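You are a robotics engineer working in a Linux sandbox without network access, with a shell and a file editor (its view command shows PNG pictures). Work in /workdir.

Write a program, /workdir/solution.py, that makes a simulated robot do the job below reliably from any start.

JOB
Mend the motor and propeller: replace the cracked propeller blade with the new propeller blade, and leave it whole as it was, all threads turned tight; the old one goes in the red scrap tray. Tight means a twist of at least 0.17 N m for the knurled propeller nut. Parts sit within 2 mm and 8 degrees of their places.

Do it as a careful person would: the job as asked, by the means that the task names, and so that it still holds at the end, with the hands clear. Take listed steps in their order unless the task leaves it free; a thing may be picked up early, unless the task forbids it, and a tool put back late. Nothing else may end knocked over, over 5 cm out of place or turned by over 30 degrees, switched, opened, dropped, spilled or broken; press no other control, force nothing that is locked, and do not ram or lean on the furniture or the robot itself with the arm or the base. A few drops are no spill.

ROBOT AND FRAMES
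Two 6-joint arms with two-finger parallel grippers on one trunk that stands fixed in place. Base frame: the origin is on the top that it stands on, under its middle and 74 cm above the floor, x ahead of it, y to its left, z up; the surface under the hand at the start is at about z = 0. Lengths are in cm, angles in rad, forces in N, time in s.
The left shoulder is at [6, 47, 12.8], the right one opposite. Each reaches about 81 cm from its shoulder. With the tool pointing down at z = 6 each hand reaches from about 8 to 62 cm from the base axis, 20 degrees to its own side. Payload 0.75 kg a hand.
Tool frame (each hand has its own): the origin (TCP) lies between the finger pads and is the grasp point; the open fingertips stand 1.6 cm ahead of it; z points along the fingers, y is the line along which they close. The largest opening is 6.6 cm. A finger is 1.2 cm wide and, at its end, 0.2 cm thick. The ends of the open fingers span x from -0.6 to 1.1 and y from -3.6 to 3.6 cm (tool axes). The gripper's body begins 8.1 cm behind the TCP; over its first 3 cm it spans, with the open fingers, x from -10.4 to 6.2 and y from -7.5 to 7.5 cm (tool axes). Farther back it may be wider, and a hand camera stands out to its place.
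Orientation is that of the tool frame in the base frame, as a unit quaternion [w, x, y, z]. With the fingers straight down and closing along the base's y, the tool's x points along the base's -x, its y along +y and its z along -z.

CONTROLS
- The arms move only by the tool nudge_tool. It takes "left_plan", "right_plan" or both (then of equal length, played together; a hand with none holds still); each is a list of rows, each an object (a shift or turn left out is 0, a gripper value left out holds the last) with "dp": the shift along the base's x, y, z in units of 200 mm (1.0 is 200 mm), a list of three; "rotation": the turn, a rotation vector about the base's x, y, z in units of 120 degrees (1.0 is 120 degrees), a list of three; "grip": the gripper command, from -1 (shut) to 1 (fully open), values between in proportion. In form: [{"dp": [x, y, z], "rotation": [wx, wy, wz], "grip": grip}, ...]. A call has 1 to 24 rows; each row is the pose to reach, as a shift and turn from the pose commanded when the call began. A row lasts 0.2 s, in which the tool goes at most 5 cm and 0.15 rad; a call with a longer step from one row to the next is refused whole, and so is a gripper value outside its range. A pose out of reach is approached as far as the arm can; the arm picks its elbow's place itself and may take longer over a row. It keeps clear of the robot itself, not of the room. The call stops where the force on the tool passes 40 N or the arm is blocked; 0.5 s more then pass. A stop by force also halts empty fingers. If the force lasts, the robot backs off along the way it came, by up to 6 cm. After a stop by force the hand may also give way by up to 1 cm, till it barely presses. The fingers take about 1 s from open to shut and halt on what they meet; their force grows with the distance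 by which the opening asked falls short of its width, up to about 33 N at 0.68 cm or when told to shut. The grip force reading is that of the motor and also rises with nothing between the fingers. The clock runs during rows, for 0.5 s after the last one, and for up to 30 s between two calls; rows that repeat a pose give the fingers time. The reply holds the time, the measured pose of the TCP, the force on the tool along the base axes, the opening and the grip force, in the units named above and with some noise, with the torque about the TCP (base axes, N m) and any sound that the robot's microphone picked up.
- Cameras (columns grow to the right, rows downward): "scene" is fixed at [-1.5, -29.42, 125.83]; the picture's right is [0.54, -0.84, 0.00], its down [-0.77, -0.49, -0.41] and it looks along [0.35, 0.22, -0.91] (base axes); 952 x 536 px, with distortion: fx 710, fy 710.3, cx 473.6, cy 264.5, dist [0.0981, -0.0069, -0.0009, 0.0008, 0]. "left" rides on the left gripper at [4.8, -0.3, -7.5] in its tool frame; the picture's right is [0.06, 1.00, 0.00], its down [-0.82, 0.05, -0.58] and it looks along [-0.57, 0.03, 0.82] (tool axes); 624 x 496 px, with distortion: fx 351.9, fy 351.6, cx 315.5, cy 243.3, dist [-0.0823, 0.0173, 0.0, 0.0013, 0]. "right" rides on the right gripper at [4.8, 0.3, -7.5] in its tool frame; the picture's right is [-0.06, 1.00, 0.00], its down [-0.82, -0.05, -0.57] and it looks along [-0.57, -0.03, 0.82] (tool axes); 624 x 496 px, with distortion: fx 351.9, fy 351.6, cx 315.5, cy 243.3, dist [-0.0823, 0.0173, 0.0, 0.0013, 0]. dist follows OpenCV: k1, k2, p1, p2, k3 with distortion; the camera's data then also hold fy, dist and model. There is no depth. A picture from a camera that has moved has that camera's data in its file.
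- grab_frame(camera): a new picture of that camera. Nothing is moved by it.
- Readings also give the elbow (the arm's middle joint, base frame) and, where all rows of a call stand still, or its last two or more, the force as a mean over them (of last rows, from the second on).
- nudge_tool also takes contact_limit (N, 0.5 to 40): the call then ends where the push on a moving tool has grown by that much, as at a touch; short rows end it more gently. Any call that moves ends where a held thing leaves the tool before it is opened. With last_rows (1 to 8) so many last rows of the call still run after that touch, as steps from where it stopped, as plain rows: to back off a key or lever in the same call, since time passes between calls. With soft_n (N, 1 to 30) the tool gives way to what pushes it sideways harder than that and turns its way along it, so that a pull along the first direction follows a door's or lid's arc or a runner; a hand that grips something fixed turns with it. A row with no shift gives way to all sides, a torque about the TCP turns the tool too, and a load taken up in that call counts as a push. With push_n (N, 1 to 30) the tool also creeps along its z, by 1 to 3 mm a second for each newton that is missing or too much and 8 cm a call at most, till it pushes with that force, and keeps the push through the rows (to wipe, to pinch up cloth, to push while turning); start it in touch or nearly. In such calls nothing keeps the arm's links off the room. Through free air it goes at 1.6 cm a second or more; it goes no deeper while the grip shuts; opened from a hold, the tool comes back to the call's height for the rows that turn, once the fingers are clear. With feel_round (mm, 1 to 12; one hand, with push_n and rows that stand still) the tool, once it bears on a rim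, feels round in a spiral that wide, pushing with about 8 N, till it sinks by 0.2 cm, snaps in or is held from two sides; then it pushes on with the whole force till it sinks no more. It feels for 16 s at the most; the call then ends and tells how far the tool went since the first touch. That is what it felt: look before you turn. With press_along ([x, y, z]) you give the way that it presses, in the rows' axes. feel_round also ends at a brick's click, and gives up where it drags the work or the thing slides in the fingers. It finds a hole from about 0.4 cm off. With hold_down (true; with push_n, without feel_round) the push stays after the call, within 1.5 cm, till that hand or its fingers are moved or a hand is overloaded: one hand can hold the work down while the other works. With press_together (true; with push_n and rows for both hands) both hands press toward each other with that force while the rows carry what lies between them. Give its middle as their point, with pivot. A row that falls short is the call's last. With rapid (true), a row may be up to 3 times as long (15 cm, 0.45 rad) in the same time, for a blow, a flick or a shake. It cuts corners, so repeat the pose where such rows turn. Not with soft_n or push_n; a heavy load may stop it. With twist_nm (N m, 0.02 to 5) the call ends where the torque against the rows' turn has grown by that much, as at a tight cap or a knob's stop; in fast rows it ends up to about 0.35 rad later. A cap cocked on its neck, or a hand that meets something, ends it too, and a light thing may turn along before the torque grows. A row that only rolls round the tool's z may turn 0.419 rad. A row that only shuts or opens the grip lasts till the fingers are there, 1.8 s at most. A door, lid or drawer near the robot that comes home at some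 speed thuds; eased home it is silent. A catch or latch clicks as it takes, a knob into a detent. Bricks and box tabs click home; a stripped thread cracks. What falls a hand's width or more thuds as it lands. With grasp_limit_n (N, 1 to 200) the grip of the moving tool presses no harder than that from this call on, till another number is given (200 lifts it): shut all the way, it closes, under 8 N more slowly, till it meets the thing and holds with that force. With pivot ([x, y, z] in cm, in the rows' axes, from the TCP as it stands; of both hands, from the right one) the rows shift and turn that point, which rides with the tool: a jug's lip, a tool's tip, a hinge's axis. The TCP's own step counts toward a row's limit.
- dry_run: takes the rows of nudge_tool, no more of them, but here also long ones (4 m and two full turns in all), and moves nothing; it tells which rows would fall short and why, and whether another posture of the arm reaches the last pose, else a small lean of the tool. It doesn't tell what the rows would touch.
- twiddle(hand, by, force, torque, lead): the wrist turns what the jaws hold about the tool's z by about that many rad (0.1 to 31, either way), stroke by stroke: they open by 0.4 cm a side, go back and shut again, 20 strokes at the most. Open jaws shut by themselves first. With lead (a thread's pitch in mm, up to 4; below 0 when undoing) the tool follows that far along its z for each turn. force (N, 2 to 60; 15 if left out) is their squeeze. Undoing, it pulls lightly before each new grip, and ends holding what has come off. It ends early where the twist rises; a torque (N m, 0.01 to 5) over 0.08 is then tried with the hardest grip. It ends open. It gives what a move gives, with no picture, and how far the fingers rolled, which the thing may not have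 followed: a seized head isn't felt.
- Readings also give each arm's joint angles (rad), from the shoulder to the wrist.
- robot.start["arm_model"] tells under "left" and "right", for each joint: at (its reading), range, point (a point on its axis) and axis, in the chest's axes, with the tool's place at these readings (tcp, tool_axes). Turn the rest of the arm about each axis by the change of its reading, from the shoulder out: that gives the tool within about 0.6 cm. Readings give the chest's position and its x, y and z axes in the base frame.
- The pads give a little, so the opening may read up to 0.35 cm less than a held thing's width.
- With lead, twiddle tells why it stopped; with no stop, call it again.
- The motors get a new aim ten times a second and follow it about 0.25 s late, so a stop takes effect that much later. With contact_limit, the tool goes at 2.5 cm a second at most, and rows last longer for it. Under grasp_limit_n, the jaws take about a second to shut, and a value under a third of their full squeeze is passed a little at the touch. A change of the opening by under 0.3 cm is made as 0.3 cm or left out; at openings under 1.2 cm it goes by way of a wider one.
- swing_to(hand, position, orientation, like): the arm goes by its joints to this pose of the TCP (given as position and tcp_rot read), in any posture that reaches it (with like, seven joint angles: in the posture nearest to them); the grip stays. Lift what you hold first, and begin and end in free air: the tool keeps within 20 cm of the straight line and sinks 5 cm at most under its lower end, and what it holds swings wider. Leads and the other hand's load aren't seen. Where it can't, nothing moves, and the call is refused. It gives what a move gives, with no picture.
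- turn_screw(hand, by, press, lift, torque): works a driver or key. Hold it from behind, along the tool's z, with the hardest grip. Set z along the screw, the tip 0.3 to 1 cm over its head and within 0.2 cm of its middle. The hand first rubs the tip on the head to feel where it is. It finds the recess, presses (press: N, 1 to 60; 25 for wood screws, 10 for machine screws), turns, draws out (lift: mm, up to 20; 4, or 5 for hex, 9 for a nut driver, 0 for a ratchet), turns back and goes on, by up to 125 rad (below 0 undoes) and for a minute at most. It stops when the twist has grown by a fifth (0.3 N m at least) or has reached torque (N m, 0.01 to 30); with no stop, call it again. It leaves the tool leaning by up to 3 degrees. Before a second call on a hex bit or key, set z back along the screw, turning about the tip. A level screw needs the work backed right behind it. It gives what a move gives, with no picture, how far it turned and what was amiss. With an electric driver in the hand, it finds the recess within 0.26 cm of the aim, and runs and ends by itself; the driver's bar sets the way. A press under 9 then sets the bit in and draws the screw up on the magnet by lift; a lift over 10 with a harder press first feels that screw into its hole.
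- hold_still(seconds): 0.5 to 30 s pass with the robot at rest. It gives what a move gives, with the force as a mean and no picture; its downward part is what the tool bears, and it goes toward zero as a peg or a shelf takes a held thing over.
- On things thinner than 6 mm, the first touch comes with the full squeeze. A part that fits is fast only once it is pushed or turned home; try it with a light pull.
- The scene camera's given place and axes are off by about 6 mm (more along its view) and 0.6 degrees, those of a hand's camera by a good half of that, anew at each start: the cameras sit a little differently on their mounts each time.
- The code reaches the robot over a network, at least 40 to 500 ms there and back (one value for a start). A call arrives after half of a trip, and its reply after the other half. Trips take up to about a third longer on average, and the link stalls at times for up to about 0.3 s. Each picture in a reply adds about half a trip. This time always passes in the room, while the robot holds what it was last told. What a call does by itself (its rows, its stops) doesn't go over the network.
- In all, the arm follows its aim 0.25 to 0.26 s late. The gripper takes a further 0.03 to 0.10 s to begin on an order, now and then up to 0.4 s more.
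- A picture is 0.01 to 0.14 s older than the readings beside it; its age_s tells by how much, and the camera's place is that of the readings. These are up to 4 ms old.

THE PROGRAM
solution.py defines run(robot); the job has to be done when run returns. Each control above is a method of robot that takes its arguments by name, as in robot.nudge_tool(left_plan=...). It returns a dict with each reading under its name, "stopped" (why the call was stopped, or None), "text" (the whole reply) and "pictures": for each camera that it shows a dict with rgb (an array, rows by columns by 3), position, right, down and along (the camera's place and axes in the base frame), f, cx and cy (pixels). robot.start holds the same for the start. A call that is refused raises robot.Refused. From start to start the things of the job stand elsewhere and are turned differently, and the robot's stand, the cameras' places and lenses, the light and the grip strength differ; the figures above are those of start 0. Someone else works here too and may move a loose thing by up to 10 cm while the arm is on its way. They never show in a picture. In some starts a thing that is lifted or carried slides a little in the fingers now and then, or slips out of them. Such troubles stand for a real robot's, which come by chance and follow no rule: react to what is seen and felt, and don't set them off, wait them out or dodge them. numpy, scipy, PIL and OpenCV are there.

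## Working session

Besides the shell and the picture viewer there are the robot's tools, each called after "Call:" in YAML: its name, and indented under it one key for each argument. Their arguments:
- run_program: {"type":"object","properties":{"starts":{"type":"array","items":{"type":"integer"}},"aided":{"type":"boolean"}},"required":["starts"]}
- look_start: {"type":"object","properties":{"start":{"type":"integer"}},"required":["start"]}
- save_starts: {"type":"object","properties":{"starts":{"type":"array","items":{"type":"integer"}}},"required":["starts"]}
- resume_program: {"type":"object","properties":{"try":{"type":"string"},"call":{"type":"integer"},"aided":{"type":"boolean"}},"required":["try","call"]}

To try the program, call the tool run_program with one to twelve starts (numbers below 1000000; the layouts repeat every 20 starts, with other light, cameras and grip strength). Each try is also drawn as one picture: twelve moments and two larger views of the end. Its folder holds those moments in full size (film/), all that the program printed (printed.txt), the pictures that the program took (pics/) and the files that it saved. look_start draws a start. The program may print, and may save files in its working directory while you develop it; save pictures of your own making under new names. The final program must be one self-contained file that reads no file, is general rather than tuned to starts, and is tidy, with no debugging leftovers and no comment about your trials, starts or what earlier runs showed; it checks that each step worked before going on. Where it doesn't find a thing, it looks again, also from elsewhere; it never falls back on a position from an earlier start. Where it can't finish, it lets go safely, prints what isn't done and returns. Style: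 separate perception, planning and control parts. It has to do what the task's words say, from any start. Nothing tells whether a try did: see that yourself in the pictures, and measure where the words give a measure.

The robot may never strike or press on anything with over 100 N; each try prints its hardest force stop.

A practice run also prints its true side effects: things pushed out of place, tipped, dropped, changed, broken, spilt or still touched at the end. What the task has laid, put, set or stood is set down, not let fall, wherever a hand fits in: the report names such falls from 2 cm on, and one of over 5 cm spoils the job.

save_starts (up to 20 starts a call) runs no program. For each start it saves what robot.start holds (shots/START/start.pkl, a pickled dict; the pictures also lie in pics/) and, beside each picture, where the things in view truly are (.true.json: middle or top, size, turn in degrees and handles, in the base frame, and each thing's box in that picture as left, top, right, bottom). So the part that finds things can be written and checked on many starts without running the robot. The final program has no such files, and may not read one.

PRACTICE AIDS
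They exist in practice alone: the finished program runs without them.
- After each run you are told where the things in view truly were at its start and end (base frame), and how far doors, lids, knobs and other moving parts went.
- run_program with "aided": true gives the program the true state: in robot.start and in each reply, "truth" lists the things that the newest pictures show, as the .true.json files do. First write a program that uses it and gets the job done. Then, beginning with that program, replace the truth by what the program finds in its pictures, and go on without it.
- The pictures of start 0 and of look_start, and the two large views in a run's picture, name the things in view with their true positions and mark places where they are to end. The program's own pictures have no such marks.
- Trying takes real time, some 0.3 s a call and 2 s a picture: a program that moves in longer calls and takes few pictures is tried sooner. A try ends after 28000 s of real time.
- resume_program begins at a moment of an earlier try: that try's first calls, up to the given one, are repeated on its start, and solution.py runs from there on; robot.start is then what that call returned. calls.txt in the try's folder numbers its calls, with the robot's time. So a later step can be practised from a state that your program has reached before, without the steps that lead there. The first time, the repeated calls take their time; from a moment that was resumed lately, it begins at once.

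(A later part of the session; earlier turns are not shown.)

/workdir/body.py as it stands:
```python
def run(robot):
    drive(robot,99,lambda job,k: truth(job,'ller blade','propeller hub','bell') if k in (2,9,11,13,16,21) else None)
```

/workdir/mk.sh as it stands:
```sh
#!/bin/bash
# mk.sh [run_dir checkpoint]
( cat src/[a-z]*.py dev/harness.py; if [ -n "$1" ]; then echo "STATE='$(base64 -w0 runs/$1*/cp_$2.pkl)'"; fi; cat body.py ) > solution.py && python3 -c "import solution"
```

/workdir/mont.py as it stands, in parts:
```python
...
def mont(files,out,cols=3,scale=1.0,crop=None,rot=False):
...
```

Call:
run_program:
  starts: [108,109,110,111,112,113,114,115,116,117,118,119]

```text
start 108: the program ran to its end; ended at 995 s after 702 calls; force stops 0; side effects: none; picture: runs/053_start108/film.png
truly, at the start (base frame, cm): black cross mount middle [33.0, -1.5, 4.8], turned -90.0 degrees; red motor bell middle [33.0, -1.5, 8.8], turned -90.0 degrees; silver drive collar middle [33.0, -1.5, 8.2], turned -90.0 degrees; grey propeller hub middle [33.0, -1.5, 9.2], turned 180.0 degrees; propeller blade middle [41.5, 16.4, 1.5], turned -90.0 degrees; propeller blade middle [36.1, -6.8, 9.3], turned -60.0 degrees; propeller blade middle [36.1, 3.8, 9.3], turned 60.0 degrees; blue hub plate middle [33.0, -1.5, 10.1], turned -90.0 degrees; white spinner back plate middle [33.0, -1.5, 10.9], turned -90.0 degrees; orange spinner middle [33.0, -1.5, 13.3], turned -90.0 degrees; cracked propeller blade middle [26.9, -1.5, 9.3], turned -180.0 degrees; red scrap tray top [45.5, -20.5, 1.6], turned 90.0 degrees; motor stand middle [33.0, -1.5, 3.0], turned -90.0 degrees; motor building board middle [37.0, -1.5, 0.6], turned -90.0 degrees; red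 scrap tray middle [45.5, -20.5, 2.3], turned -90.0 degrees; motor leaflet middle [66.4, 0.0, 13.3], turned -88.0 degrees
truly, at the end (base frame, cm): black cross mount middle [33.0, -1.4, 4.8], turned -90.0 degrees; copper wound stator middle [33.0, -1.4, 5.6], turned -74.0 degrees; red motor bell middle [33.0, -1.3, 8.8], turned -90.0 degrees; silver drive collar middle [33.0, -1.3, 8.2], turned -90.0 degrees; grey propeller hub middle [33.0, -1.3, 9.2], turned -180.0 degrees; propeller blade middle [26.9, -1.4, 9.3], turned -180.0 degrees; propeller blade middle [36.2, -6.6, 9.3], turned -59.0 degrees; propeller blade middle [35.9, 4.1, 9.3], turned 62.0 degrees; blue hub plate middle [33.0, -1.4, 10.1], turned -80.0 degrees; white spinner back plate middle [33.0, -1.4, 10.9], turned -90.0 degrees; knurled propeller nut middle [33.0, -1.3, 12.5], turned 107.0 degrees; orange spinner middle [33.0, -1.3, 13.3], turned -89.0 degrees; cracked propeller blade middle [44.6, -21.0, 1.9], turned 97.0 degrees; red scrap tray top [45.5, -20.4, 1.6], turned 90.0 degrees; red scrap tray middle [45.5, -20.4, 2.3], turned -90.0 degrees; blue club t-shirt middle [30.0, -48.2, 5.3], its own corners (two of the hem, then the upper outer ends) [[42.1, -46.1, 5.5], [41.7, -52.6, 5.0], [33.0, -55.3, 5.1], [33.5, -41.0, 5.3]], the middle of its top edge [42.6, -48.2, 4.9], 27% lying open
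The propeller is mended.

start 109: the program ran to its end; ended at 905 s after 691 calls; force stops 0; side effects: none; picture: runs/053_start109/film.png
truly, at the start (base frame, cm): black cross mount middle [33.0, -1.5, 4.8], turned -90.0 degrees; red motor bell middle [33.0, -1.5, 8.8], turned -90.0 degrees; silver drive collar middle [33.0, -1.5, 8.2], turned -90.0 degrees; grey propeller hub middle [33.0, -1.5, 9.2], turned -180.0 degrees; propeller blade middle [41.5, 16.4, 1.5], turned -90.0 degrees; propeller blade middle [36.1, -6.8, 9.3], turned -60.0 degrees; propeller blade middle [36.1, 3.8, 9.3], turned 60.0 degrees; blue hub plate middle [33.0, -1.5, 10.1], turned -90.0 degrees; white spinner back plate middle [33.0, -1.5, 10.9], turned -90.0 degrees; orange spinner middle [33.0, -1.5, 13.3], turned -90.0 degrees; cracked propeller blade middle [26.9, -1.5, 9.3], turned -180.0 degrees; red scrap tray top [45.5, -20.5, 1.6], turned 90.0 degrees; motor stand middle [33.0, -1.5, 3.0], turned -90.0 degrees; red scrap tray middle [45.5, -20.5, 2.3], turned -90.0 degrees; motor building board middle [37.0, -1.5, 0.6], turned -90.0 degrees; blue club t-shirt middle [30.1, -48.2, 5.3], its own corners (two of the hem, then the upper outer ends) [[42.1, -46.1, 5.5], [41.7, -52.6, 5.0], [33.0, -55.2, 5.1], [33.5, -41.0, 5.3]], the middle of its top edge [42.6, -48.2, 4.9], 27% lying open
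truly, at the end (base frame, cm): black cross mount middle [32.9, -1.4, 4.8], turned -90.0 degrees; copper wound stator middle [32.9, -1.3, 5.6], turned -90.0 degrees; red motor bell middle [32.8, -1.3, 8.8], turned -84.0 degrees; silver drive collar middle [32.8, -1.3, 8.2], turned -84.0 degrees; grey propeller hub middle [32.8, -1.3, 9.2], turned -176.0 degrees; propeller blade middle [26.7, -1.6, 9.3], turned -178.0 degrees; propeller blade middle [36.1, -6.5, 9.3], turned -58.0 degrees; propeller blade middle [35.3, 4.3, 9.3], turned 66.0 degrees; blue hub plate middle [32.8, -1.3, 10.1], turned -83.0 degrees; white spinner back plate middle [32.8, -1.2, 10.9], turned -83.0 degrees; knurled propeller nut middle [32.8, -1.3, 12.5], turned 113.0 degrees; orange spinner middle [32.8, -1.3, 13.3], turned -84.0 degrees; cracked propeller blade middle [44.9, -21.0, 1.9], turned 96.0 degrees; red scrap tray top [45.8, -20.4, 1.6], turned 90.0 degrees; red scrap tray middle [45.8, -20.4, 2.3], turned -90.0 degrees; blue club t-shirt middle [30.1, -48.2, 5.3], its own corners (two of the hem, then the upper outer ends) [[42.1, -46.1, 5.5], [41.7, -52.6, 5.0], [33.0, -55.2, 5.1], [33.5, -41.0, 5.3]], the middle of its top edge [42.6, -48.2, 4.9], 27% lying open
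The propeller is mended.

start 110: the program ran to its end; ended at 942 s after 709 calls; force stops 0; side effects: none; picture: runs/053_start110/film.png
truly, at the start (base frame, cm): black cross mount middle [33.0, -1.5, 4.8], turned -90.0 degrees; red motor bell middle [33.0, -1.5, 8.8], turned -90.0 degrees; silver drive collar middle [33.0, -1.5, 8.2], turned -90.0 degrees; grey propeller hub middle [33.0, -1.5, 9.2], turned 180.0 degrees; propeller blade middle [41.5, 16.4, 1.5], turned -90.0 degrees; propeller blade middle [36.1, -6.8, 9.3], turned -60.0 degrees; propeller blade middle [36.1, 3.8, 9.3], turned 60.0 degrees; white spinner back plate middle [33.0, -1.5, 10.9], turned -90.0 degrees; orange spinner middle [33.0, -1.5, 13.3], turned -90.0 degrees; cracked propeller blade middle [26.9, -1.5, 9.3], turned -180.0 degrees; red scrap tray top [45.5, -20.5, 1.6], turned 90.0 degrees; motor stand middle [33.0, -1.5, 3.0], turned -90.0 degrees; red scrap tray middle [45.5, -20.5, 2.3], turned -90.0 degrees; motor building board middle [37.0, -1.5, 0.6], turned -90.0 degrees; motor leaflet middle [66.5, -1.5, 13.3], turned -90.0 degrees; blue club t-shirt middle [30.0, -48.2, 5.3], its own corners (two of the hem, then the upper outer ends) [[42.1, -46.1, 5.5], [41.7, -52.6, 5.0], [33.0, -55.3, 5.1], [33.5, -41.0, 5.3]], the middle of its top edge [42.6, -48.2, 4.9], 27% lying open
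truly, at the end (base frame, cm): black cross mount middle [32.9, -1.3, 4.8], turned -90.0 degrees; copper wound stator middle [32.9, -1.3, 5.6], turned -70.0 degrees; red motor bell middle [32.9, -1.3, 8.8], turned -88.0 degrees; silver drive collar middle [32.9, -1.2, 8.2], turned -88.0 degrees; grey propeller hub middle [32.9, -1.2, 9.2], turned -177.0 degrees; propeller blade middle [26.7, -1.5, 9.3], turned -177.0 degrees; propeller blade middle [36.2, -6.4, 9.3], turned -57.0 degrees; propeller blade middle [35.6, 4.3, 9.3], turned 64.0 degrees; blue hub plate middle [32.9, -1.3, 10.1], turned -88.0 degrees; white spinner back plate middle [32.9, -1.3, 10.9], turned -89.0 degrees; knurled propeller nut middle [32.9, -1.3, 12.5], turned 107.0 degrees; orange spinner middle [32.9, -1.3, 13.3], turned -89.0 degrees; cracked propeller blade middle [45.0, -20.9, 1.9], turned 95.0 degrees; red scrap tray top [46.0, -20.4, 1.6], turned 90.0 degrees; red scrap tray middle [46.0, -20.4, 2.3], turned -90.0 degrees; motor stand middle [32.9, -1.4, 3.0], turned -90.0 degrees
The propeller is mended.

start 111: the program ran to its end; ended at 880 s after 703 calls; force stops 0; side effects: none; picture: runs/053_start111/film.png
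truly, at the start (base frame, cm): black cross mount middle [33.0, -6.5, 4.8], turned -90.0 degrees; red motor bell middle [33.0, -6.5, 8.8], turned -90.0 degrees; silver drive collar middle [33.0, -6.5, 8.2], turned -90.0 degrees; grey propeller hub middle [33.0, -6.5, 9.2], turned -180.0 degrees; propeller blade middle [41.5, 11.4, 1.5], turned -90.0 degrees; propeller blade middle [36.1, -11.8, 9.3], turned -60.0 degrees; propeller blade middle [36.1, -1.2, 9.3], turned 60.0 degrees; blue hub plate middle [33.0, -6.5, 10.1], turned -90.0 degrees; white spinner back plate middle [33.0, -6.5, 10.9], turned -90.0 degrees; orange spinner middle [33.0, -6.5, 13.3], turned -90.0 degrees; cracked propeller blade middle [26.9, -6.5, 9.3], turned -180.0 degrees; red scrap tray top [45.5, -25.5, 1.6], turned 90.0 degrees; motor stand middle [33.0, -6.5, 3.0], turned -90.0 degrees; motor building board middle [37.0, -6.5, 0.6], turned -90.0 degrees; red scrap tray middle [45.5, -25.5, 2.3], turned -90.0 degrees; blue club t-shirt middle [30.1, -53.2, 5.3], its own corners (two of the hem, then the upper outer ends) [[42.1, -51.1, 5.5], [41.7, -57.6, 5.0], [33.0, -60.2, 5.1], [33.5, -46.0, 5.3]], the middle of its top edge [42.6, -53.2, 4.9], 27% lying open
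truly, at the end (base frame, cm): black cross mount middle [32.8, -6.3, 4.8], turned -90.0 degrees; copper wound stator middle [32.8, -6.3, 5.6], turned -80.0 degrees; red motor bell middle [32.8, -6.3, 8.8], turned 35.0 degrees; silver drive collar middle [32.8, -6.3, 8.2], turned 33.0 degrees; grey propeller hub middle [32.8, -6.3, 9.2], turned -57.0 degrees; propeller blade middle [36.1, -11.5, 9.3], turned -57.0 degrees; propeller blade middle [35.5, -0.8, 9.3], turned 65.0 degrees; propeller blade middle [26.7, -6.7, 9.3], turned -176.0 degrees; blue hub plate middle [32.8, -6.3, 10.1], turned 35.0 degrees; white spinner back plate middle [32.8, -6.3, 10.9], turned 35.0 degrees; brass washer middle [32.8, -6.3, 11.7], turned 35.0 degrees; knurled propeller nut middle [32.8, -6.3, 12.5], turned -128.0 degrees; orange spinner middle [23.7, -30.6, 3.7], turned 26.0 degrees; cracked propeller blade middle [45.2, -26.0, 1.9], turned 95.0 degrees; red scrap tray top [45.9, -25.3, 1.6], turned 90.0 degrees; red scrap tray middle [45.9, -25.3, 2.3], turned -90.0 degrees
Trying again: the right hand does not get to its place.
Trying again: the fingers have missed the nut.
Trying again: the fingers have missed the nut.
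Trying again: the fingers have missed the nut.
Giving up: it keeps going wrong. Not done: screw the nut tight; let go of the bell; turn the propeller back; put on the spinner; take the hands away.

start 112: the program ran to its end; ended at 855 s after 651 calls; force stops 0; side effects: none; picture: runs/053_start112/film.png
truly, at the start (base frame, cm): black cross mount middle [33.0, -1.5, 4.8], turned -90.0 degrees; red motor bell middle [33.0, -1.5, 8.8], turned -90.0 degrees; silver drive collar middle [33.0, -1.5, 8.2], turned -90.0 degrees; grey propeller hub middle [33.0, -1.5, 9.2], turned 180.0 degrees; propeller blade middle [41.5, 16.4, 1.5], turned -90.0 degrees; propeller blade middle [36.1, -6.8, 9.3], turned -60.0 degrees; propeller blade middle [36.1, 3.8, 9.3], turned 60.0 degrees; white spinner back plate middle [33.0, -1.5, 10.9], turned -90.0 degrees; orange spinner middle [33.0, -1.5, 13.3], turned -90.0 degrees; cracked propeller blade middle [26.9, -1.5, 9.3], turned 180.0 degrees; red scrap tray top [47.0, -2.2, 1.6], turned -75.0 degrees; motor stand middle [33.0, -1.5, 3.0], turned -90.0 degrees; motor building board middle [37.0, -1.5, 0.6], turned -90.0 degrees; red scrap tray middle [47.0, -2.2, 2.3], turned 105.0 degrees; motor leaflet middle [66.8, 6.4, 13.3], turned -90.0 degrees; blue club t-shirt middle [30.0, -48.2, 5.3], its own corners (two of the hem, then the upper outer ends) [[42.1, -46.1, 5.5], [41.7, -52.6, 5.0], [33.0, -55.3, 5.1], [33.5, -41.0, 5.3]], the middle of its top edge [42.6, -48.2, 4.9], 27% lying open
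truly, at the end (base frame, cm): black cross mount middle [32.8, -1.3, 4.8], turned -90.0 degrees; copper wound stator middle [32.8, -1.3, 5.6], turned -51.0 degrees; red motor bell middle [32.8, -1.2, 8.8], turned 34.0 degrees; silver drive collar middle [32.8, -1.2, 8.2], turned 35.0 degrees; grey propeller hub middle [32.9, -1.2, 9.2], turned -49.0 degrees; propeller blade middle [36.9, -5.8, 9.2], turned -49.0 degrees; propeller blade middle [35.0, 4.5, 9.2], turned 69.0 degrees; propeller blade middle [26.9, -2.6, 9.2], turned -167.0 degrees; blue hub plate middle [32.8, -1.2, 10.2], turned 81.0 degrees; white spinner back plate middle [32.8, -1.2, 11.0], turned 81.0 degrees; brass washer middle [32.8, -1.2, 11.7], turned 108.0 degrees; knurled propeller nut middle [24.1, 3.8, 1.8], turned 77.0 degrees; orange spinner middle [23.8, -25.4, 3.7], turned 29.0 degrees; cracked propeller blade middle [46.2, -3.2, 1.9], turned 112.0 degrees; red scrap tray top [46.7, -2.2, 1.6], turned -77.0 degrees; blue club t-shirt middle [30.0, -48.2, 5.3], its own corners (two of the hem, then the upper outer ends) [[42.1, -46.1, 5.5], [41.7, -52.6, 5.0], [33.0, -55.3, 5.1], [33.5, -41.0, 5.3]], the middle of its top edge [42.6, -48.2, 4.9], 27% lying open
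Trying again: the fingers have missed the nut.
Trying again: the fingers have missed the nut.
Trying again: the fingers have missed the nut.
Trying again: the fingers have missed the nut.
Giving up: it keeps going wrong. Not done: screw the nut tight; let go of the bell; turn the propeller back; put on the spinner; take the hands away.

start 113: the program ran to its end; ended at 1182 s after 730 calls; force stops 0; side effects: none; picture: runs/053_start113/film.png
truly, at the start (base frame, cm): black cross mount middle [33.0, -1.5, 4.8], turned -90.0 degrees; red motor bell middle [33.0, -1.5, 8.8], turned -90.0 degrees; silver drive collar middle [33.0, -1.5, 8.2], turned -90.0 degrees; grey propeller hub middle [33.0, -1.5, 9.2], turned 180.0 degrees; propeller blade middle [41.5, 16.4, 1.5], turned -90.0 degrees; propeller blade middle [36.1, -6.8, 9.3], turned -60.0 degrees; propeller blade middle [36.1, 3.8, 9.3], turned 60.0 degrees; blue hub plate middle [33.0, -1.5, 10.1], turned -90.0 degrees; white spinner back plate middle [33.0, -1.5, 10.9], turned -90.0 degrees; orange spinner middle [33.0, -1.5, 13.3], turned -90.0 degrees; cracked propeller blade middle [26.9, -1.5, 9.3], turned 180.0 degrees; red scrap tray top [46.4, -1.6, 1.6], turned -119.0 degrees; motor stand middle [33.0, -1.5, 3.0], turned -90.0 degrees; motor building board middle [37.0, -1.5, 0.6], turned -90.0 degrees; red scrap tray middle [46.4, -1.6, 2.3], turned 61.0 degrees; motor leaflet middle [66.9, -3.2, 13.3], turned -91.0 degrees
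truly, at the end (base frame, cm): black cross mount middle [32.9, -1.4, 4.8], turned -90.0 degrees; copper wound stator middle [32.9, -1.4, 5.6], turned -91.0 degrees; red motor bell middle [32.9, -1.4, 8.8], turned -88.0 degrees; silver drive collar middle [32.8, -1.4, 8.2], turned -88.0 degrees; grey propeller hub middle [32.9, -1.4, 9.2], turned -178.0 degrees; propeller blade middle [26.7, -1.5, 9.3], turned -179.0 degrees; propeller blade middle [36.0, -6.6, 9.3], turned -59.0 degrees; propeller blade middle [35.6, 4.1, 9.3], turned 64.0 degrees; blue hub plate middle [32.8, -1.3, 10.1], turned -88.0 degrees; white spinner back plate middle [32.8, -1.3, 10.9], turned -88.0 degrees; knurled propeller nut middle [32.9, -1.4, 12.5], turned 105.0 degrees; orange spinner middle [32.9, -1.4, 13.3], turned -90.0 degrees; cracked propeller blade middle [45.1, -1.9, 1.9], turned 70.0 degrees; red scrap tray top [46.3, -1.5, 1.6], turned -119.0 degrees; motor stand middle [32.9, -1.4, 3.0], turned -90.0 degrees; blue club t-shirt middle [30.0, -48.2, 5.3], its own corners (two of the hem, then the upper outer ends) [[42.1, -46.1, 5.5], [41.7, -52.6, 5.0], [33.0, -55.3, 5.1], [33.5, -41.0, 5.3]], the middle of its top edge [42.6, -48.2, 4.9], 27% lying open
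The propeller is mended.

start 114: the program ran to its end; ended at 983 s after 736 calls; force stops 0; side effects: none; picture: runs/053_start114/film.png
truly, at the start (base frame, cm): black cross mount middle [33.0, -1.5, 4.8], turned -90.0 degrees; red motor bell middle [33.0, -1.5, 8.8], turned -90.0 degrees; silver drive collar middle [33.0, -1.5, 8.2], turned -90.0 degrees; grey propeller hub middle [33.0, -1.5, 9.2], turned 180.0 degrees; propeller blade middle [41.5, 16.4, 1.5], turned -90.0 degrees; propeller blade middle [36.1, -6.8, 9.3], turned -60.0 degrees; propeller blade middle [36.1, 3.8, 9.3], turned 60.0 degrees; blue hub plate middle [33.0, -1.5, 10.1], turned -90.0 degrees; white spinner back plate middle [33.0, -1.5, 10.9], turned -90.0 degrees; orange spinner middle [33.0, -1.5, 13.3], turned -90.0 degrees; cracked propeller blade middle [26.9, -1.5, 9.3], turned -180.0 degrees; red scrap tray top [45.5, -20.5, 1.6], turned 90.0 degrees; motor stand middle [33.0, -1.5, 3.0], turned -90.0 degrees; red scrap tray middle [45.5, -20.5, 2.3], turned -90.0 degrees; motor building board middle [37.0, -1.5, 0.6], turned -90.0 degrees; motor leaflet middle [65.7, -9.3, 13.3], turned -90.0 degrees
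truly, at the end (base frame, cm): black cross mount middle [32.9, -1.1, 4.8], turned -90.0 degrees; copper wound stator middle [32.9, -1.1, 5.6], turned -70.0 degrees; red motor bell middle [32.9, -1.1, 8.8], turned -89.0 degrees; silver drive collar middle [32.9, -1.1, 8.2], turned -89.0 degrees; grey propeller hub middle [32.9, -1.1, 9.2], turned -178.0 degrees; propeller blade middle [26.7, -1.3, 9.3], turned -179.0 degrees; propeller blade middle [35.9, -6.4, 9.3], turned -60.0 degrees; propeller blade middle [35.7, 4.3, 9.3], turned 63.0 degrees; blue hub plate middle [32.8, -1.1, 10.1], turned -90.0 degrees; white spinner back plate middle [32.9, -1.0, 10.9], turned -89.0 degrees; knurled propeller nut middle [32.9, -1.1, 12.5], turned 111.0 degrees; orange spinner middle [32.9, -1.1, 13.3], turned -97.0 degrees; cracked propeller blade middle [45.2, -21.0, 1.9], turned 97.0 degrees; red scrap tray top [45.9, -20.2, 1.6], turned 90.0 degrees; red scrap tray middle [45.9, -20.2, 2.3], turned -90.0 degrees; motor stand middle [32.9, -1.2, 3.0], turned -90.0 degrees
The propeller is mended.

start 115: the program ran to its end; ended at 1086 s after 710 calls; force stops 0; side effects: none; picture: runs/053_start115/film.png
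truly, at the start (base frame, cm): black cross mount middle [33.0, -1.5, 4.8], turned -90.0 degrees; red motor bell middle [33.0, -1.5, 8.8], turned -90.0 degrees; silver drive collar middle [33.0, -1.5, 8.2], turned -90.0 degrees; grey propeller hub middle [33.0, -1.5, 9.2], turned -180.0 degrees; propeller blade middle [41.5, 16.4, 1.5], turned -90.0 degrees; propeller blade middle [36.1, -6.8, 9.3], turned -60.0 degrees; propeller blade middle [36.1, 3.8, 9.3], turned 60.0 degrees; blue hub plate middle [33.0, -1.5, 10.1], turned -90.0 degrees; white spinner back plate middle [33.0, -1.5, 10.9], turned -90.0 degrees; orange spinner middle [33.0, -1.5, 13.3], turned -90.0 degrees; cracked propeller blade middle [26.9, -1.5, 9.3], turned 180.0 degrees; red scrap tray top [38.0, -14.9, 1.6], turned -3.0 degrees; red scrap tray middle [38.0, -14.9, 2.3], turned 177.0 degrees; motor stand middle [33.0, -1.5, 3.0], turned -90.0 degrees; motor building board middle [37.0, -1.5, 0.6], turned -90.0 degrees; blue club t-shirt middle [30.1, -48.2, 5.3], its own corners (two of the hem, then the upper outer ends) [[42.1, -46.1, 5.5], [41.7, -52.6, 5.0], [33.0, -55.2, 5.1], [33.5, -41.0, 5.3]], the middle of its top edge [42.6, -48.2, 4.9], 27% lying open
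truly, at the end (base frame, cm): black cross mount middle [32.8, -1.2, 4.8], turned -90.0 degrees; copper wound stator middle [32.8, -1.4, 6.2], turned -88.0 degrees; red motor bell middle [32.9, -2.3, 9.3], turned 40.0 degrees; silver drive collar middle [32.9, -2.1, 8.6], turned 41.0 degrees; grey propeller hub middle [32.9, -2.4, 9.7], turned -46.0 degrees; propeller blade middle [36.9, -6.9, 8.5], turned -49.0 degrees; propeller blade middle [34.9, 3.2, 11.2], turned 71.0 degrees; propeller blade middle [27.0, -4.0, 9.5], turned -165.0 degrees; blue hub plate middle [32.9, -2.7, 10.6], turned 51.0 degrees; white spinner back plate middle [32.9, -2.9, 11.3], turned 41.0 degrees; knurled propeller nut middle [32.9, -3.2, 12.9], turned -124.0 degrees; orange spinner middle [23.6, -25.6, 3.7], turned 30.0 degrees; cracked propeller blade middle [37.5, -15.1, 1.9], turned -6.0 degrees; red scrap tray top [38.0, -14.4, 1.6], turned -3.0 degrees; red scrap tray middle [38.0, -14.4, 2.3], turned 177.0 degrees; blue club t-shirt middle [30.1, -48.2, 5.3], its own corners (two of the hem, then the upper outer ends) [[42.1, -46.1, 5.5], [41.7, -52.6, 5.0], [33.0, -55.2, 5.1], [33.5, -41.0, 5.3]], the middle of its top edge [42.6, -48.2, 4.9], 27% lying open
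Trying again: the fingers have missed the nut.
Trying again: the fingers have missed the nut.
Trying again: the fingers have missed the nut.
Trying again: the fingers have missed the nut.
Giving up: it keeps going wrong. Not done: screw the nut tight; let go of the bell; turn the propeller back; put on the spinner; take the hands away.

start 116: the program ran to its end; ended at 1123 s after 755 calls; force stops 0; side effects: none; picture: runs/053_start116/film.png
truly, at the start (base frame, cm): black cross mount middle [33.0, -1.5, 4.8], turned -90.0 degrees; red motor bell middle [33.0, -1.5, 8.8], turned -90.0 degrees; silver drive collar middle [33.0, -1.5, 8.2], turned -90.0 degrees; grey propeller hub middle [33.0, -1.5, 9.2], turned -180.0 degrees; propeller blade middle [41.5, 16.4, 1.5], turned -90.0 degrees; propeller blade middle [36.1, -6.8, 9.3], turned -60.0 degrees; propeller blade middle [36.1, 3.8, 9.3], turned 60.0 degrees; blue hub plate middle [33.0, -1.5, 10.1], turned -90.0 degrees; white spinner back plate middle [33.0, -1.5, 10.9], turned -90.0 degrees; orange spinner middle [33.0, -1.5, 13.3], turned -90.0 degrees; cracked propeller blade middle [26.9, -1.5, 9.3], turned -180.0 degrees; red scrap tray top [45.5, -20.5, 1.6], turned 90.0 degrees; motor stand middle [33.0, -1.5, 3.0], turned -90.0 degrees; motor building board middle [37.0, -1.5, 0.6], turned -90.0 degrees; red scrap tray middle [45.5, -20.5, 2.3], turned -90.0 degrees; motor leaflet middle [65.8, 3.9, 13.3], turned -91.0 degrees
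truly, at the end (base frame, cm): black cross mount middle [32.9, -1.2, 4.8], turned -90.0 degrees; copper wound stator middle [32.9, -1.2, 5.6], turned -33.0 degrees; red motor bell middle [32.8, -1.2, 8.8], turned -87.0 degrees; silver drive collar middle [32.8, -1.2, 8.2], turned -88.0 degrees; grey propeller hub middle [32.8, -1.2, 9.2], turned -178.0 degrees; propeller blade middle [26.7, -1.2, 9.3], turned -180.0 degrees; propeller blade middle [35.9, -6.5, 9.3], turned -60.0 degrees; propeller blade middle [35.6, 4.3, 9.3], turned 64.0 degrees; blue hub plate middle [32.8, -1.1, 10.1], turned -85.0 degrees; white spinner back plate middle [32.8, -1.2, 10.9], turned -85.0 degrees; knurled propeller nut middle [32.8, -1.2, 12.5], turned 107.0 degrees; orange spinner middle [32.8, -1.2, 13.3], turned -86.0 degrees; cracked propeller blade middle [44.8, -20.9, 1.9], turned 96.0 degrees; red scrap tray top [45.6, -20.3, 1.6], turned 90.0 degrees; red scrap tray middle [45.6, -20.3, 2.3], turned -90.0 degrees; blue club t-shirt middle [30.1, -48.2, 5.3], its own corners (two of the hem, then the upper outer ends) [[42.1, -46.1, 5.5], [41.7, -52.6, 5.0], [33.0, -55.2, 5.1], [33.5, -41.0, 5.3]], the middle of its top edge [42.6, -48.2, 4.9], 27% lying open
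The propeller is mended.

start 117: the program ran to its end; ended at 1030 s after 730 calls; force stops 0; side effects: none; picture: runs/053_start117/film.png
truly, at the start (base frame, cm): black cross mount middle [33.0, -1.5, 4.8], turned -90.0 degrees; red motor bell middle [33.0, -1.5, 8.8], turned -90.0 degrees; silver drive collar middle [33.0, -1.5, 8.2], turned -90.0 degrees; grey propeller hub middle [33.0, -1.5, 9.2], turned 180.0 degrees; propeller blade middle [41.5, 16.4, 1.5], turned -90.0 degrees; propeller blade middle [36.1, -6.8, 9.3], turned -60.0 degrees; propeller blade middle [36.1, 3.8, 9.3], turned 60.0 degrees; blue hub plate middle [33.0, -1.5, 10.1], turned -90.0 degrees; white spinner back plate middle [33.0, -1.5, 10.9], turned -90.0 degrees; orange spinner middle [33.0, -1.5, 13.3], turned -90.0 degrees; cracked propeller blade middle [26.9, -1.5, 9.3], turned -180.0 degrees; red scrap tray top [45.5, -20.5, 1.6], turned 90.0 degrees; motor stand middle [33.0, -1.5, 3.0], turned -90.0 degrees; red scrap tray middle [45.5, -20.5, 2.3], turned -90.0 degrees; motor building board middle [37.0, -1.5, 0.6], turned -90.0 degrees; blue club t-shirt middle [30.0, -48.2, 5.3], its own corners (two of the hem, then the upper outer ends) [[42.1, -46.1, 5.5], [41.7, -52.6, 5.0], [33.0, -55.3, 5.1], [33.5, -41.0, 5.3]], the middle of its top edge [42.6, -48.2, 4.9], 27% lying open
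truly, at the end (base frame, cm): black cross mount middle [32.9, -1.4, 4.8], turned -90.0 degrees; copper wound stator middle [32.9, -1.4, 5.6], turned -98.0 degrees; red motor bell middle [32.8, -1.4, 8.8], turned -90.0 degrees; silver drive collar middle [32.8, -1.3, 8.2], turned -90.0 degrees; grey propeller hub middle [32.8, -1.4, 9.2], turned 178.0 degrees; propeller blade middle [26.7, -1.4, 9.3], turned -180.0 degrees; propeller blade middle [35.8, -6.7, 9.3], turned -61.0 degrees; propeller blade middle [35.9, 4.0, 9.3], turned 61.0 degrees; blue hub plate middle [32.8, -1.4, 10.1], turned -85.0 degrees; white spinner back plate middle [32.8, -1.4, 10.9], turned -85.0 degrees; knurled propeller nut middle [32.8, -1.4, 12.5], turned 105.0 degrees; orange spinner middle [32.8, -1.4, 13.3], turned -77.0 degrees; cracked propeller blade middle [44.8, -21.1, 1.9], turned 95.0 degrees; red scrap tray top [45.6, -20.4, 1.6], turned 90.0 degrees; red scrap tray middle [45.6, -20.4, 2.3], turned -90.0 degrees; blue club t-shirt middle [30.0, -48.2, 5.3], its own corners (two of the hem, then the upper outer ends) [[42.1, -46.1, 5.5], [41.7, -52.6, 5.0], [33.0, -55.3, 5.1], [33.5, -41.0, 5.3]], the middle of its top edge [42.6, -48.2, 4.9], 27% lying open
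The propeller is mended.

start 118: the program ran to its end; ended at 1052 s after 721 calls; force stops 0; side effects: none; picture: runs/053_start118/film.png
truly, at the start (base frame, cm): black cross mount middle [33.0, -6.5, 4.8], turned -90.0 degrees; red motor bell middle [33.0, -6.5, 8.8], turned -90.0 degrees; silver drive collar middle [33.0, -6.5, 8.2], turned -90.0 degrees; grey propeller hub middle [33.0, -6.5, 9.2], turned -180.0 degrees; propeller blade middle [41.5, 11.4, 1.5], turned -90.0 degrees; propeller blade middle [36.1, -11.8, 9.3], turned -60.0 degrees; propeller blade middle [36.1, -1.2, 9.3], turned 60.0 degrees; blue hub plate middle [33.0, -6.5, 10.1], turned -90.0 degrees; white spinner back plate middle [33.0, -6.5, 10.9], turned -90.0 degrees; orange spinner middle [33.0, -6.5, 13.3], turned -90.0 degrees; cracked propeller blade middle [26.9, -6.5, 9.3], turned -180.0 degrees; red scrap tray top [45.5, -25.5, 1.6], turned 90.0 degrees; motor stand middle [33.0, -6.5, 3.0], turned -90.0 degrees; motor building board middle [37.0, -6.5, 0.6], turned -90.0 degrees; red scrap tray middle [45.5, -25.5, 2.3], turned -90.0 degrees; motor leaflet middle [66.6, -8.4, 13.3], turned -91.0 degrees
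truly, at the end (base frame, cm): black cross mount middle [33.0, -6.4, 4.8], turned -90.0 degrees; copper wound stator middle [33.0, -6.4, 5.6], turned -56.0 degrees; red motor bell middle [33.0, -6.3, 8.8], turned -86.0 degrees; silver drive collar middle [33.0, -6.3, 8.2], turned -86.0 degrees; grey propeller hub middle [33.0, -6.3, 9.2], turned -176.0 degrees; propeller blade middle [26.8, -6.7, 9.3], turned -176.0 degrees; propeller blade middle [36.5, -11.3, 9.3], turned -55.0 degrees; propeller blade middle [35.6, -0.8, 9.3], turned 65.0 degrees; blue hub plate middle [33.0, -6.3, 10.1], turned -84.0 degrees; white spinner back plate middle [33.0, -6.3, 10.9], turned -84.0 degrees; knurled propeller nut middle [33.0, -6.3, 12.5], turned 111.0 degrees; orange spinner middle [33.0, -6.3, 13.3], turned -86.0 degrees; cracked propeller blade middle [44.6, -26.0, 1.9], turned 96.0 degrees; red scrap tray top [45.5, -25.4, 1.6], turned 90.0 degrees; red scrap tray middle [45.5, -25.4, 2.3], turned -90.0 degrees; motor stand middle [33.0, -6.4, 3.0], turned -90.0 degrees
The propeller is mended.

start 119: the program ran to its end; ended at 945 s after 742 calls; force stops 0; side effects: none; picture: runs/053_start119/film.png
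truly, at the start (base frame, cm): black cross mount middle [33.0, -1.5, 4.8], turned -90.0 degrees; red motor bell middle [33.0, -1.5, 8.8], turned -90.0 degrees; silver drive collar middle [33.0, -1.5, 8.2], turned -90.0 degrees; grey propeller hub middle [33.0, -1.5, 9.2], turned 180.0 degrees; propeller blade middle [41.5, 16.4, 1.5], turned -90.0 degrees; propeller blade middle [36.1, -6.8, 9.3], turned -60.0 degrees; propeller blade middle [36.1, 3.8, 9.3], turned 60.0 degrees; blue hub plate middle [33.0, -1.5, 10.1], turned -90.0 degrees; white spinner back plate middle [33.0, -1.5, 10.9], turned -90.0 degrees; orange spinner middle [33.0, -1.5, 13.3], turned -90.0 degrees; cracked propeller blade middle [26.9, -1.5, 9.3], turned -180.0 degrees; red scrap tray top [45.5, -20.5, 1.6], turned 90.0 degrees; motor stand middle [33.0, -1.5, 3.0], turned -90.0 degrees; motor building board middle [37.0, -1.5, 0.6], turned -90.0 degrees; red scrap tray middle [45.5, -20.5, 2.3], turned -90.0 degrees; motor leaflet middle [66.0, -7.1, 13.3], turned -92.0 degrees
truly, at the end (base frame, cm): black cross mount middle [33.0, -1.4, 4.8], turned -90.0 degrees; copper wound stator middle [33.0, -1.4, 5.6], turned -169.0 degrees; red motor bell middle [33.0, -1.3, 8.8], turned -89.0 degrees; silver drive collar middle [33.0, -1.3, 8.2], turned -90.0 degrees; grey propeller hub middle [33.0, -1.3, 9.2], turned 180.0 degrees; propeller blade middle [26.8, -1.5, 9.3], turned -178.0 degrees; propeller blade middle [36.1, -6.6, 9.3], turned -59.0 degrees; propeller blade middle [35.9, 4.1, 9.3], turned 62.0 degrees; blue hub plate middle [33.0, -1.3, 10.1], turned -63.0 degrees; white spinner back plate middle [33.0, -1.3, 10.9], turned -89.0 degrees; knurled propeller nut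 middle [33.0, -1.3, 12.5], turned 110.0 degrees; orange spinner middle [33.0, -1.3, 13.3], turned -86.0 degrees; cracked propeller blade middle [44.6, -20.9, 1.9], turned 96.0 degrees; red scrap tray top [45.5, -20.5, 1.6], turned 90.0 degrees; red scrap tray middle [45.5, -20.5, 2.3], turned -90.0 degrees; motor stand middle [33.0, -1.5, 3.0], turned -90.0 degrees
The propeller is mended.
```

```bash
cd /workdir && ls runs/053_start111 runs/053_start111/pics | head -20; for s in 111 112 115; do echo == $s; wc -l runs/053_start$s/calls.txt; ls runs/053_start$s/pics | tail -12 | tr '\n' ' '; echo; done; sed -n '520,560p' runs/053_start112/calls.txt | cut -c1-200
```

```text
runs/053_start111:
calls.txt
film
film.png
pics
printed.txt
solution.py

runs/053_start111/pics:
000_left.json
000_left.png
000_right.json
000_right.png
000_scene.json
000_scene.png
002_left.json
002_left.png
003_left.json
003_left.png
005_right.json
== 111
703 runs/053_start111/calls.txt
599_right.json 599_right.png 601_right.json 601_right.png 619_right.json 619_right.png 713_right.json 713_right.png 726_right.json 726_right.png 738_right.json 738_right.png 
== 112
651 runs/053_start112/calls.txt
617_right.json 617_right.png 621_right.json 621_right.png 637_right.json 637_right.png 665_right.json 665_right.png 675_right.json 675_right.png 687_right.json 687_right.png 
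== 115
710 runs/053_start115/calls.txt
600_right.json 600_right.png 602_right.json 602_right.png 618_right.json 618_right.png 713_right.json 713_right.png 736_right.json 736_right.png 747_right.json 747_right.png 
520 675.0 s nudge_tool
521 675.1 s grab_frame
522 676.5 s nudge_tool
523 677.5 s nudge_tool
524 678.5 s nudge_tool
525 679.5 s nudge_tool
526 680.6 s nudge_tool
527 681.7 s nudge_tool
528 682.7 s nudge_tool
529 683.7 s nudge_tool
530 684.7 s nudge_tool
531 685.7 s nudge_tool
532 686.7 s nudge_tool
533 687.8 s nudge_tool
534 688.8 s nudge_tool
535 689.8 s nudge_tool
536 690.8 s nudge_tool
537 691.8 s nudge_tool
538 692.9 s nudge_tool
539 693.9 s nudge_tool
540 694.9 s nudge_tool
541 695.9 s nudge_tool
542 697.0 s nudge_tool
543 698.0 s nudge_tool
544 699.2 s nudge_tool
545 700.2 s nudge_tool
546 701.2 s nudge_tool
547 702.2 s nudge_tool
548 703.0 s nudge_tool
549 703.2 s grab_frame
550 707.2 s nudge_tool
551 710.4 s nudge_tool
552 710.5 s grab_frame
553 712.9 s nudge_tool
554 713.0 s grab_frame
555 716.8 s nudge_tool
556 717.0 s grab_frame
557 718.5 s nudge_tool
558 719.6 s nudge_tool
559 720.6 s nudge_tool
560 720.7 s grab_frame
```

```bash
cd /workdir && python3 - <<'E'
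import cv2
from mont import mont
ims=[]
for s,ns in ((111,(619,713,726)),(112,(637,665,675)),(115,(618,713,736))):
    for n in ns:
        im=cv2.imread(f'runs/053_start{s}/pics/{n}_right.png'); cv2.putText(im,f'{s}/{n}',(4,16),0,0.6,(0,255,0),1); ims.append(cv2.resize(im,None,fx=.85,fy=.85,interpolation=cv2.INTER_AREA))
mont(ims,'tmp/m.png',3)
E
./mk.sh
```

```text
(no output)
```

View /workdir/tmp/m.png

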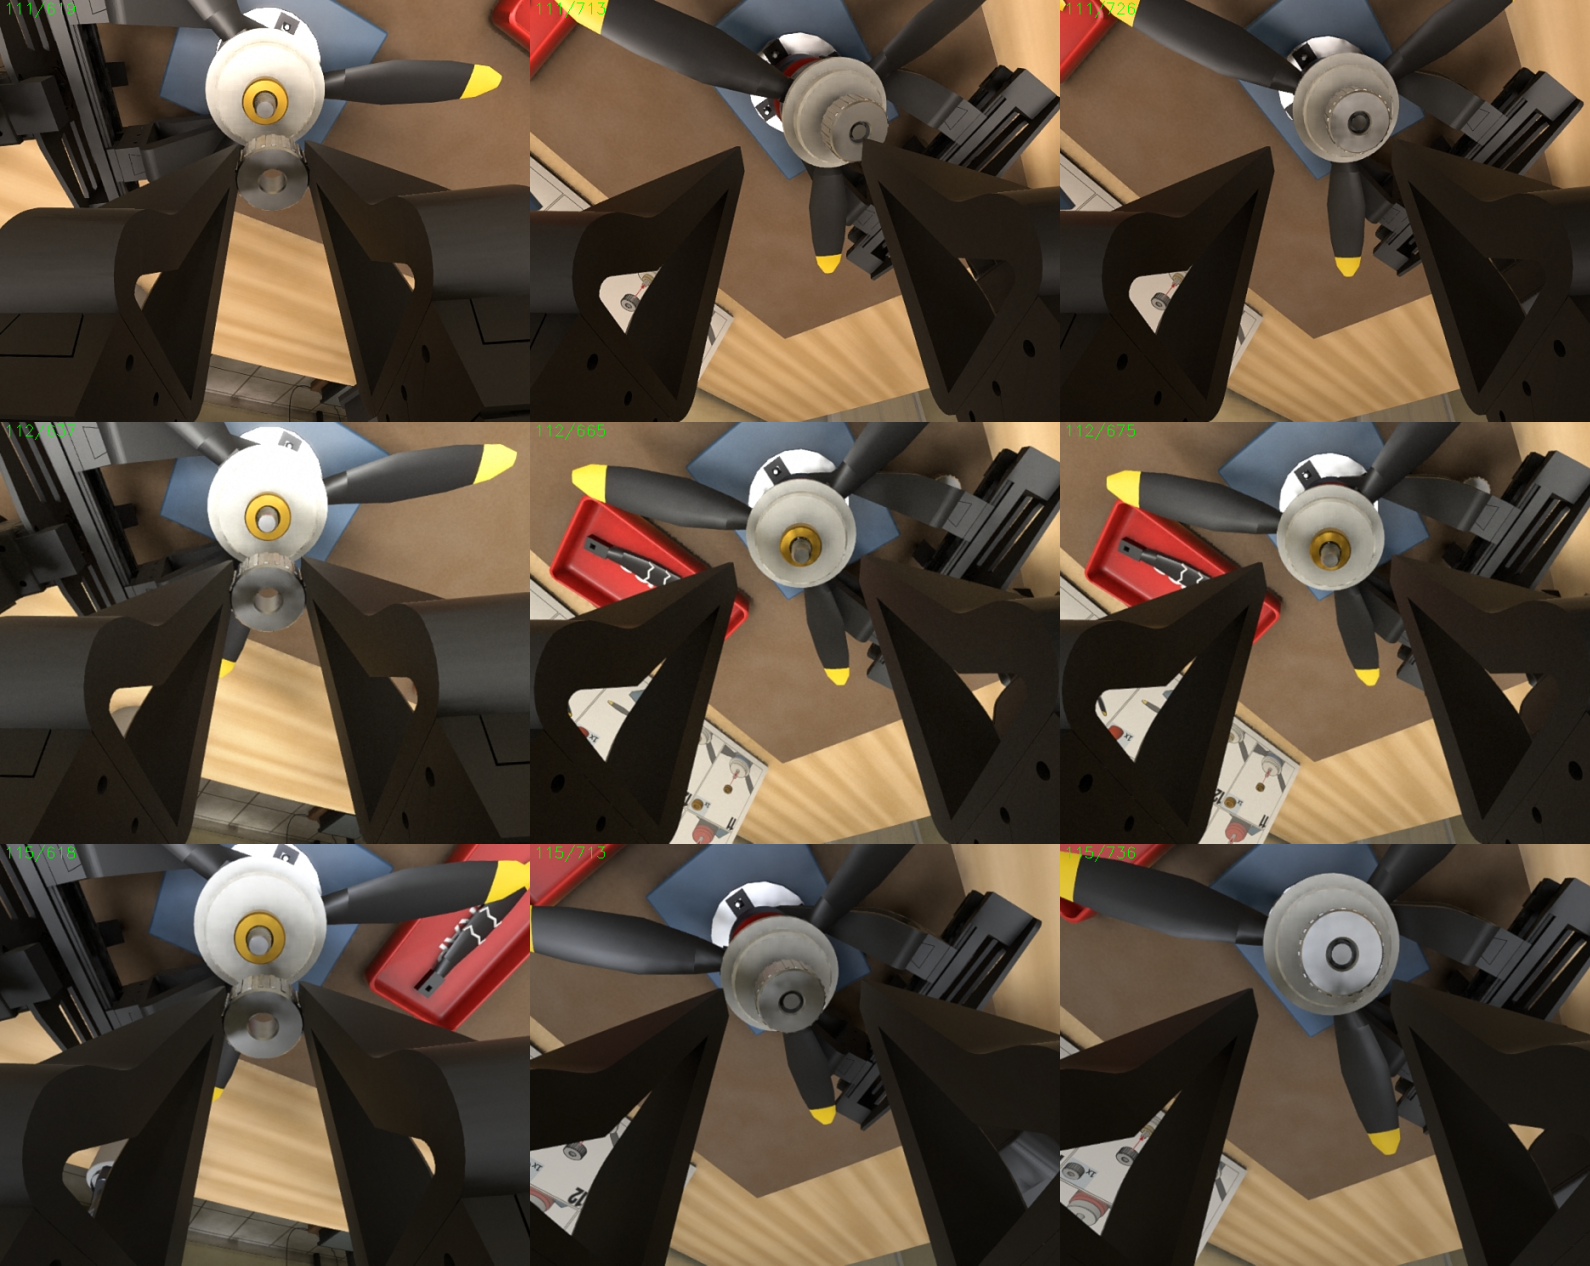

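Call:
run_program:
  starts: [111,112,115]
  aided: true

```text
start 111: the program ran to its end; ended at 889 s after 718 calls; force stops 0; side effects: none; picture: runs/054_start111/film.png
truly, at the start (base frame, cm): black cross mount middle [33.0, -6.5, 4.8], turned -90.0 degrees; red motor bell middle [33.0, -6.5, 8.8], turned -90.0 degrees; silver drive collar middle [33.0, -6.5, 8.2], turned -90.0 degrees; grey propeller hub middle [33.0, -6.5, 9.2], turned -180.0 degrees; propeller blade middle [41.5, 11.4, 1.5], turned -90.0 degrees; propeller blade middle [36.1, -11.8, 9.3], turned -60.0 degrees; propeller blade middle [36.1, -1.2, 9.3], turned 60.0 degrees; blue hub plate middle [33.0, -6.5, 10.1], turned -90.0 degrees; white spinner back plate middle [33.0, -6.5, 10.9], turned -90.0 degrees; orange spinner middle [33.0, -6.5, 13.3], turned -90.0 degrees; cracked propeller blade middle [26.9, -6.5, 9.3], turned -180.0 degrees; red scrap tray top [45.5, -25.5, 1.6], turned 90.0 degrees; motor stand middle [33.0, -6.5, 3.0], turned -90.0 degrees; motor building board middle [37.0, -6.5, 0.6], turned -90.0 degrees; red scrap tray middle [45.5, -25.5, 2.3], turned -90.0 degrees; blue club t-shirt middle [30.1, -53.2, 5.3], its own corners (two of the hem, then the upper outer ends) [[42.1, -51.1, 5.5], [41.7, -57.6, 5.0], [33.0, -60.2, 5.1], [33.5, -46.0, 5.3]], the middle of its top edge [42.6, -53.2, 4.9], 27% lying open
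truly, at the end (base frame, cm): black cross mount middle [32.8, -6.2, 4.8], turned -90.0 degrees; copper wound stator middle [32.8, -6.2, 5.6], turned -87.0 degrees; red motor bell middle [32.8, -6.2, 8.8], turned -85.0 degrees; silver drive collar middle [32.8, -6.2, 8.2], turned -85.0 degrees; grey propeller hub middle [32.8, -6.2, 9.2], turned -178.0 degrees; propeller blade middle [26.6, -6.4, 9.3], turned -178.0 degrees; propeller blade middle [36.1, -11.3, 9.3], turned -57.0 degrees; propeller blade middle [35.5, -0.7, 9.3], turned 64.0 degrees; blue hub plate middle [32.8, -6.2, 10.1], turned -83.0 degrees; white spinner back plate middle [32.8, -6.2, 10.9], turned -83.0 degrees; knurled propeller nut middle [32.8, -6.2, 12.5], turned 113.0 degrees; orange spinner middle [32.8, -6.2, 13.3], turned -86.0 degrees; cracked propeller blade middle [45.3, -25.9, 1.9], turned 96.0 degrees; red scrap tray top [46.0, -25.3, 1.6], turned 90.0 degrees; red scrap tray middle [46.0, -25.3, 2.3], turned -90.0 degrees; blue club t-shirt middle [30.1, -53.2, 5.3], its own corners (two of the hem, then the upper outer ends) [[42.1, -51.1, 5.5], [41.7, -57.6, 5.0], [33.0, -60.2, 5.1], [33.5, -46.0, 5.3]], the middle of its top edge [42.6, -53.2, 4.9], 27% lying open
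END #718 t889 p69

start 112: the program ran to its end; ended at 954 s after 728 calls; force stops 0; side effects: none; picture: runs/054_start112/film.png
truly, at the start (base frame, cm): black cross mount middle [33.0, -1.5, 4.8], turned -90.0 degrees; red motor bell middle [33.0, -1.5, 8.8], turned -90.0 degrees; silver drive collar middle [33.0, -1.5, 8.2], turned -90.0 degrees; grey propeller hub middle [33.0, -1.5, 9.2], turned 180.0 degrees; propeller blade middle [41.5, 16.4, 1.5], turned -90.0 degrees; propeller blade middle [36.1, -6.8, 9.3], turned -60.0 degrees; propeller blade middle [36.1, 3.8, 9.3], turned 60.0 degrees; white spinner back plate middle [33.0, -1.5, 10.9], turned -90.0 degrees; orange spinner middle [33.0, -1.5, 13.3], turned -90.0 degrees; cracked propeller blade middle [26.9, -1.5, 9.3], turned 180.0 degrees; red scrap tray top [47.0, -2.2, 1.6], turned -75.0 degrees; motor stand middle [33.0, -1.5, 3.0], turned -90.0 degrees; motor building board middle [37.0, -1.5, 0.6], turned -90.0 degrees; red scrap tray middle [47.0, -2.2, 2.3], turned 105.0 degrees; motor leaflet middle [66.8, 6.4, 13.3], turned -90.0 degrees; blue club t-shirt middle [30.0, -48.2, 5.3], its own corners (two of the hem, then the upper outer ends) [[42.1, -46.1, 5.5], [41.7, -52.6, 5.0], [33.0, -55.3, 5.1], [33.5, -41.0, 5.3]], the middle of its top edge [42.6, -48.2, 4.9], 27% lying open
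truly, at the end (base frame, cm): black cross mount middle [32.8, -1.3, 4.8], turned -90.0 degrees; copper wound stator middle [32.8, -1.3, 5.6], turned -77.0 degrees; red motor bell middle [32.8, -1.3, 8.8], turned -91.0 degrees; silver drive collar middle [32.7, -1.4, 8.2], turned -91.0 degrees; grey propeller hub middle [32.7, -1.4, 9.2], turned -178.0 degrees; propeller blade middle [26.6, -1.8, 9.3], turned -176.0 degrees; propeller blade middle [35.9, -6.6, 9.3], turned -59.0 degrees; propeller blade middle [35.4, 4.2, 9.3], turned 65.0 degrees; blue hub plate middle [32.8, -1.4, 10.1], turned -96.0 degrees; white spinner back plate middle [32.8, -1.4, 10.9], turned -96.0 degrees; knurled propeller nut middle [32.8, -1.3, 12.5], turned 102.0 degrees; orange spinner middle [32.8, -1.3, 13.3], turned -92.0 degrees; cracked propeller blade middle [46.0, -3.0, 1.9], turned 113.0 degrees; red scrap tray top [46.5, -2.3, 1.6], turned -76.0 degrees; motor stand middle [32.8, -1.3, 3.0], turned -90.0 degrees; blue club t-shirt middle [30.0, -48.2, 5.3], its own corners (two of the hem, then the upper outer ends) [[42.1, -46.1, 5.5], [41.7, -52.6, 5.0], [33.0, -55.3, 5.1], [33.5, -41.0, 5.3]], the middle of its top edge [42.6, -48.2, 4.9], 27% lying open
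   8 ANCHOR right
  STOP 625 stopped in row 1 (right hand): the held thing left the tool; the commanded pose 
Trying again: the right hand does not get to its place.
   640 ANCHOR right
END #728 t954 p71

start 115: the program ran to its end; ended at 540 s after 327 calls; force stops 0; side effects: motor bell is still touched; prop hub is still touched; prop blade is still touched; prop blade is still touched; picture: runs/054_start115/film.png
truly, at the start (base frame, cm): black cross mount middle [33.0, -1.5, 4.8], turned -90.0 degrees; red motor bell middle [33.0, -1.5, 8.8], turned -90.0 degrees; silver drive collar middle [33.0, -1.5, 8.2], turned -90.0 degrees; grey propeller hub middle [33.0, -1.5, 9.2], turned -180.0 degrees; propeller blade middle [41.5, 16.4, 1.5], turned -90.0 degrees; propeller blade middle [36.1, -6.8, 9.3], turned -60.0 degrees; propeller blade middle [36.1, 3.8, 9.3], turned 60.0 degrees; blue hub plate middle [33.0, -1.5, 10.1], turned -90.0 degrees; white spinner back plate middle [33.0, -1.5, 10.9], turned -90.0 degrees; orange spinner middle [33.0, -1.5, 13.3], turned -90.0 degrees; cracked propeller blade middle [26.9, -1.5, 9.3], turned 180.0 degrees; red scrap tray top [38.0, -14.9, 1.6], turned -3.0 degrees; red scrap tray middle [38.0, -14.9, 2.3], turned 177.0 degrees; motor stand middle [33.0, -1.5, 3.0], turned -90.0 degrees; motor building board middle [37.0, -1.5, 0.6], turned -90.0 degrees; blue club t-shirt middle [30.1, -48.2, 5.3], its own corners (two of the hem, then the upper outer ends) [[42.1, -46.1, 5.5], [41.7, -52.6, 5.0], [33.0, -55.2, 5.1], [33.5, -41.0, 5.3]], the middle of its top edge [42.6, -48.2, 4.9], 27% lying open
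truly, at the end (base frame, cm): black cross mount middle [33.0, -1.4, 4.7], turned -90.0 degrees; red motor bell middle [32.9, -1.4, 8.8], turned 32.0 degrees; silver drive collar middle [32.8, -1.3, 8.1], turned 31.0 degrees; grey propeller hub middle [32.8, -1.3, 9.2], turned -64.0 degrees; propeller blade middle [16.2, -18.7, 0.3], turned -90.0 degrees; propeller blade middle [36.2, 3.8, 9.2], turned 57.0 degrees; propeller blade middle [26.7, -1.1, 9.2], turned 178.0 degrees; blue hub plate middle [37.3, -25.9, 1.6], turned 31.0 degrees; white spinner back plate middle [23.7, -13.6, 1.7], turned 31.0 degrees; brass washer middle [31.1, -27.3, 1.5], turned 31.0 degrees; knurled propeller nut middle [25.5, -19.9, 1.8], turned 100.0 degrees; orange spinner middle [23.8, -25.7, 3.7], turned 30.0 degrees; cracked propeller blade middle [35.6, -6.1, 5.4], turned -56.0 degrees; red scrap tray top [38.0, -14.9, 1.6], turned -3.0 degrees; motor stand middle [33.0, -1.4, 3.0], turned -90.0 degrees; motor building board middle [37.0, -1.5, 0.6], turned -90.0 degrees
  STOP 306 stopped in row 4 (right hand): the held thing left the tool; the commanded pose 
Trying again: a part has slipped out of the fingers.
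   lost cracked blade [ 0.8  -1.23 11.01] 0.21 # 306
FAILED 11 327 NoRoom('there is no room for the hand') drive:1904|attempt:1326|scrap_blade:1609|pick:1234|grasp_for:765|best_of:711
```

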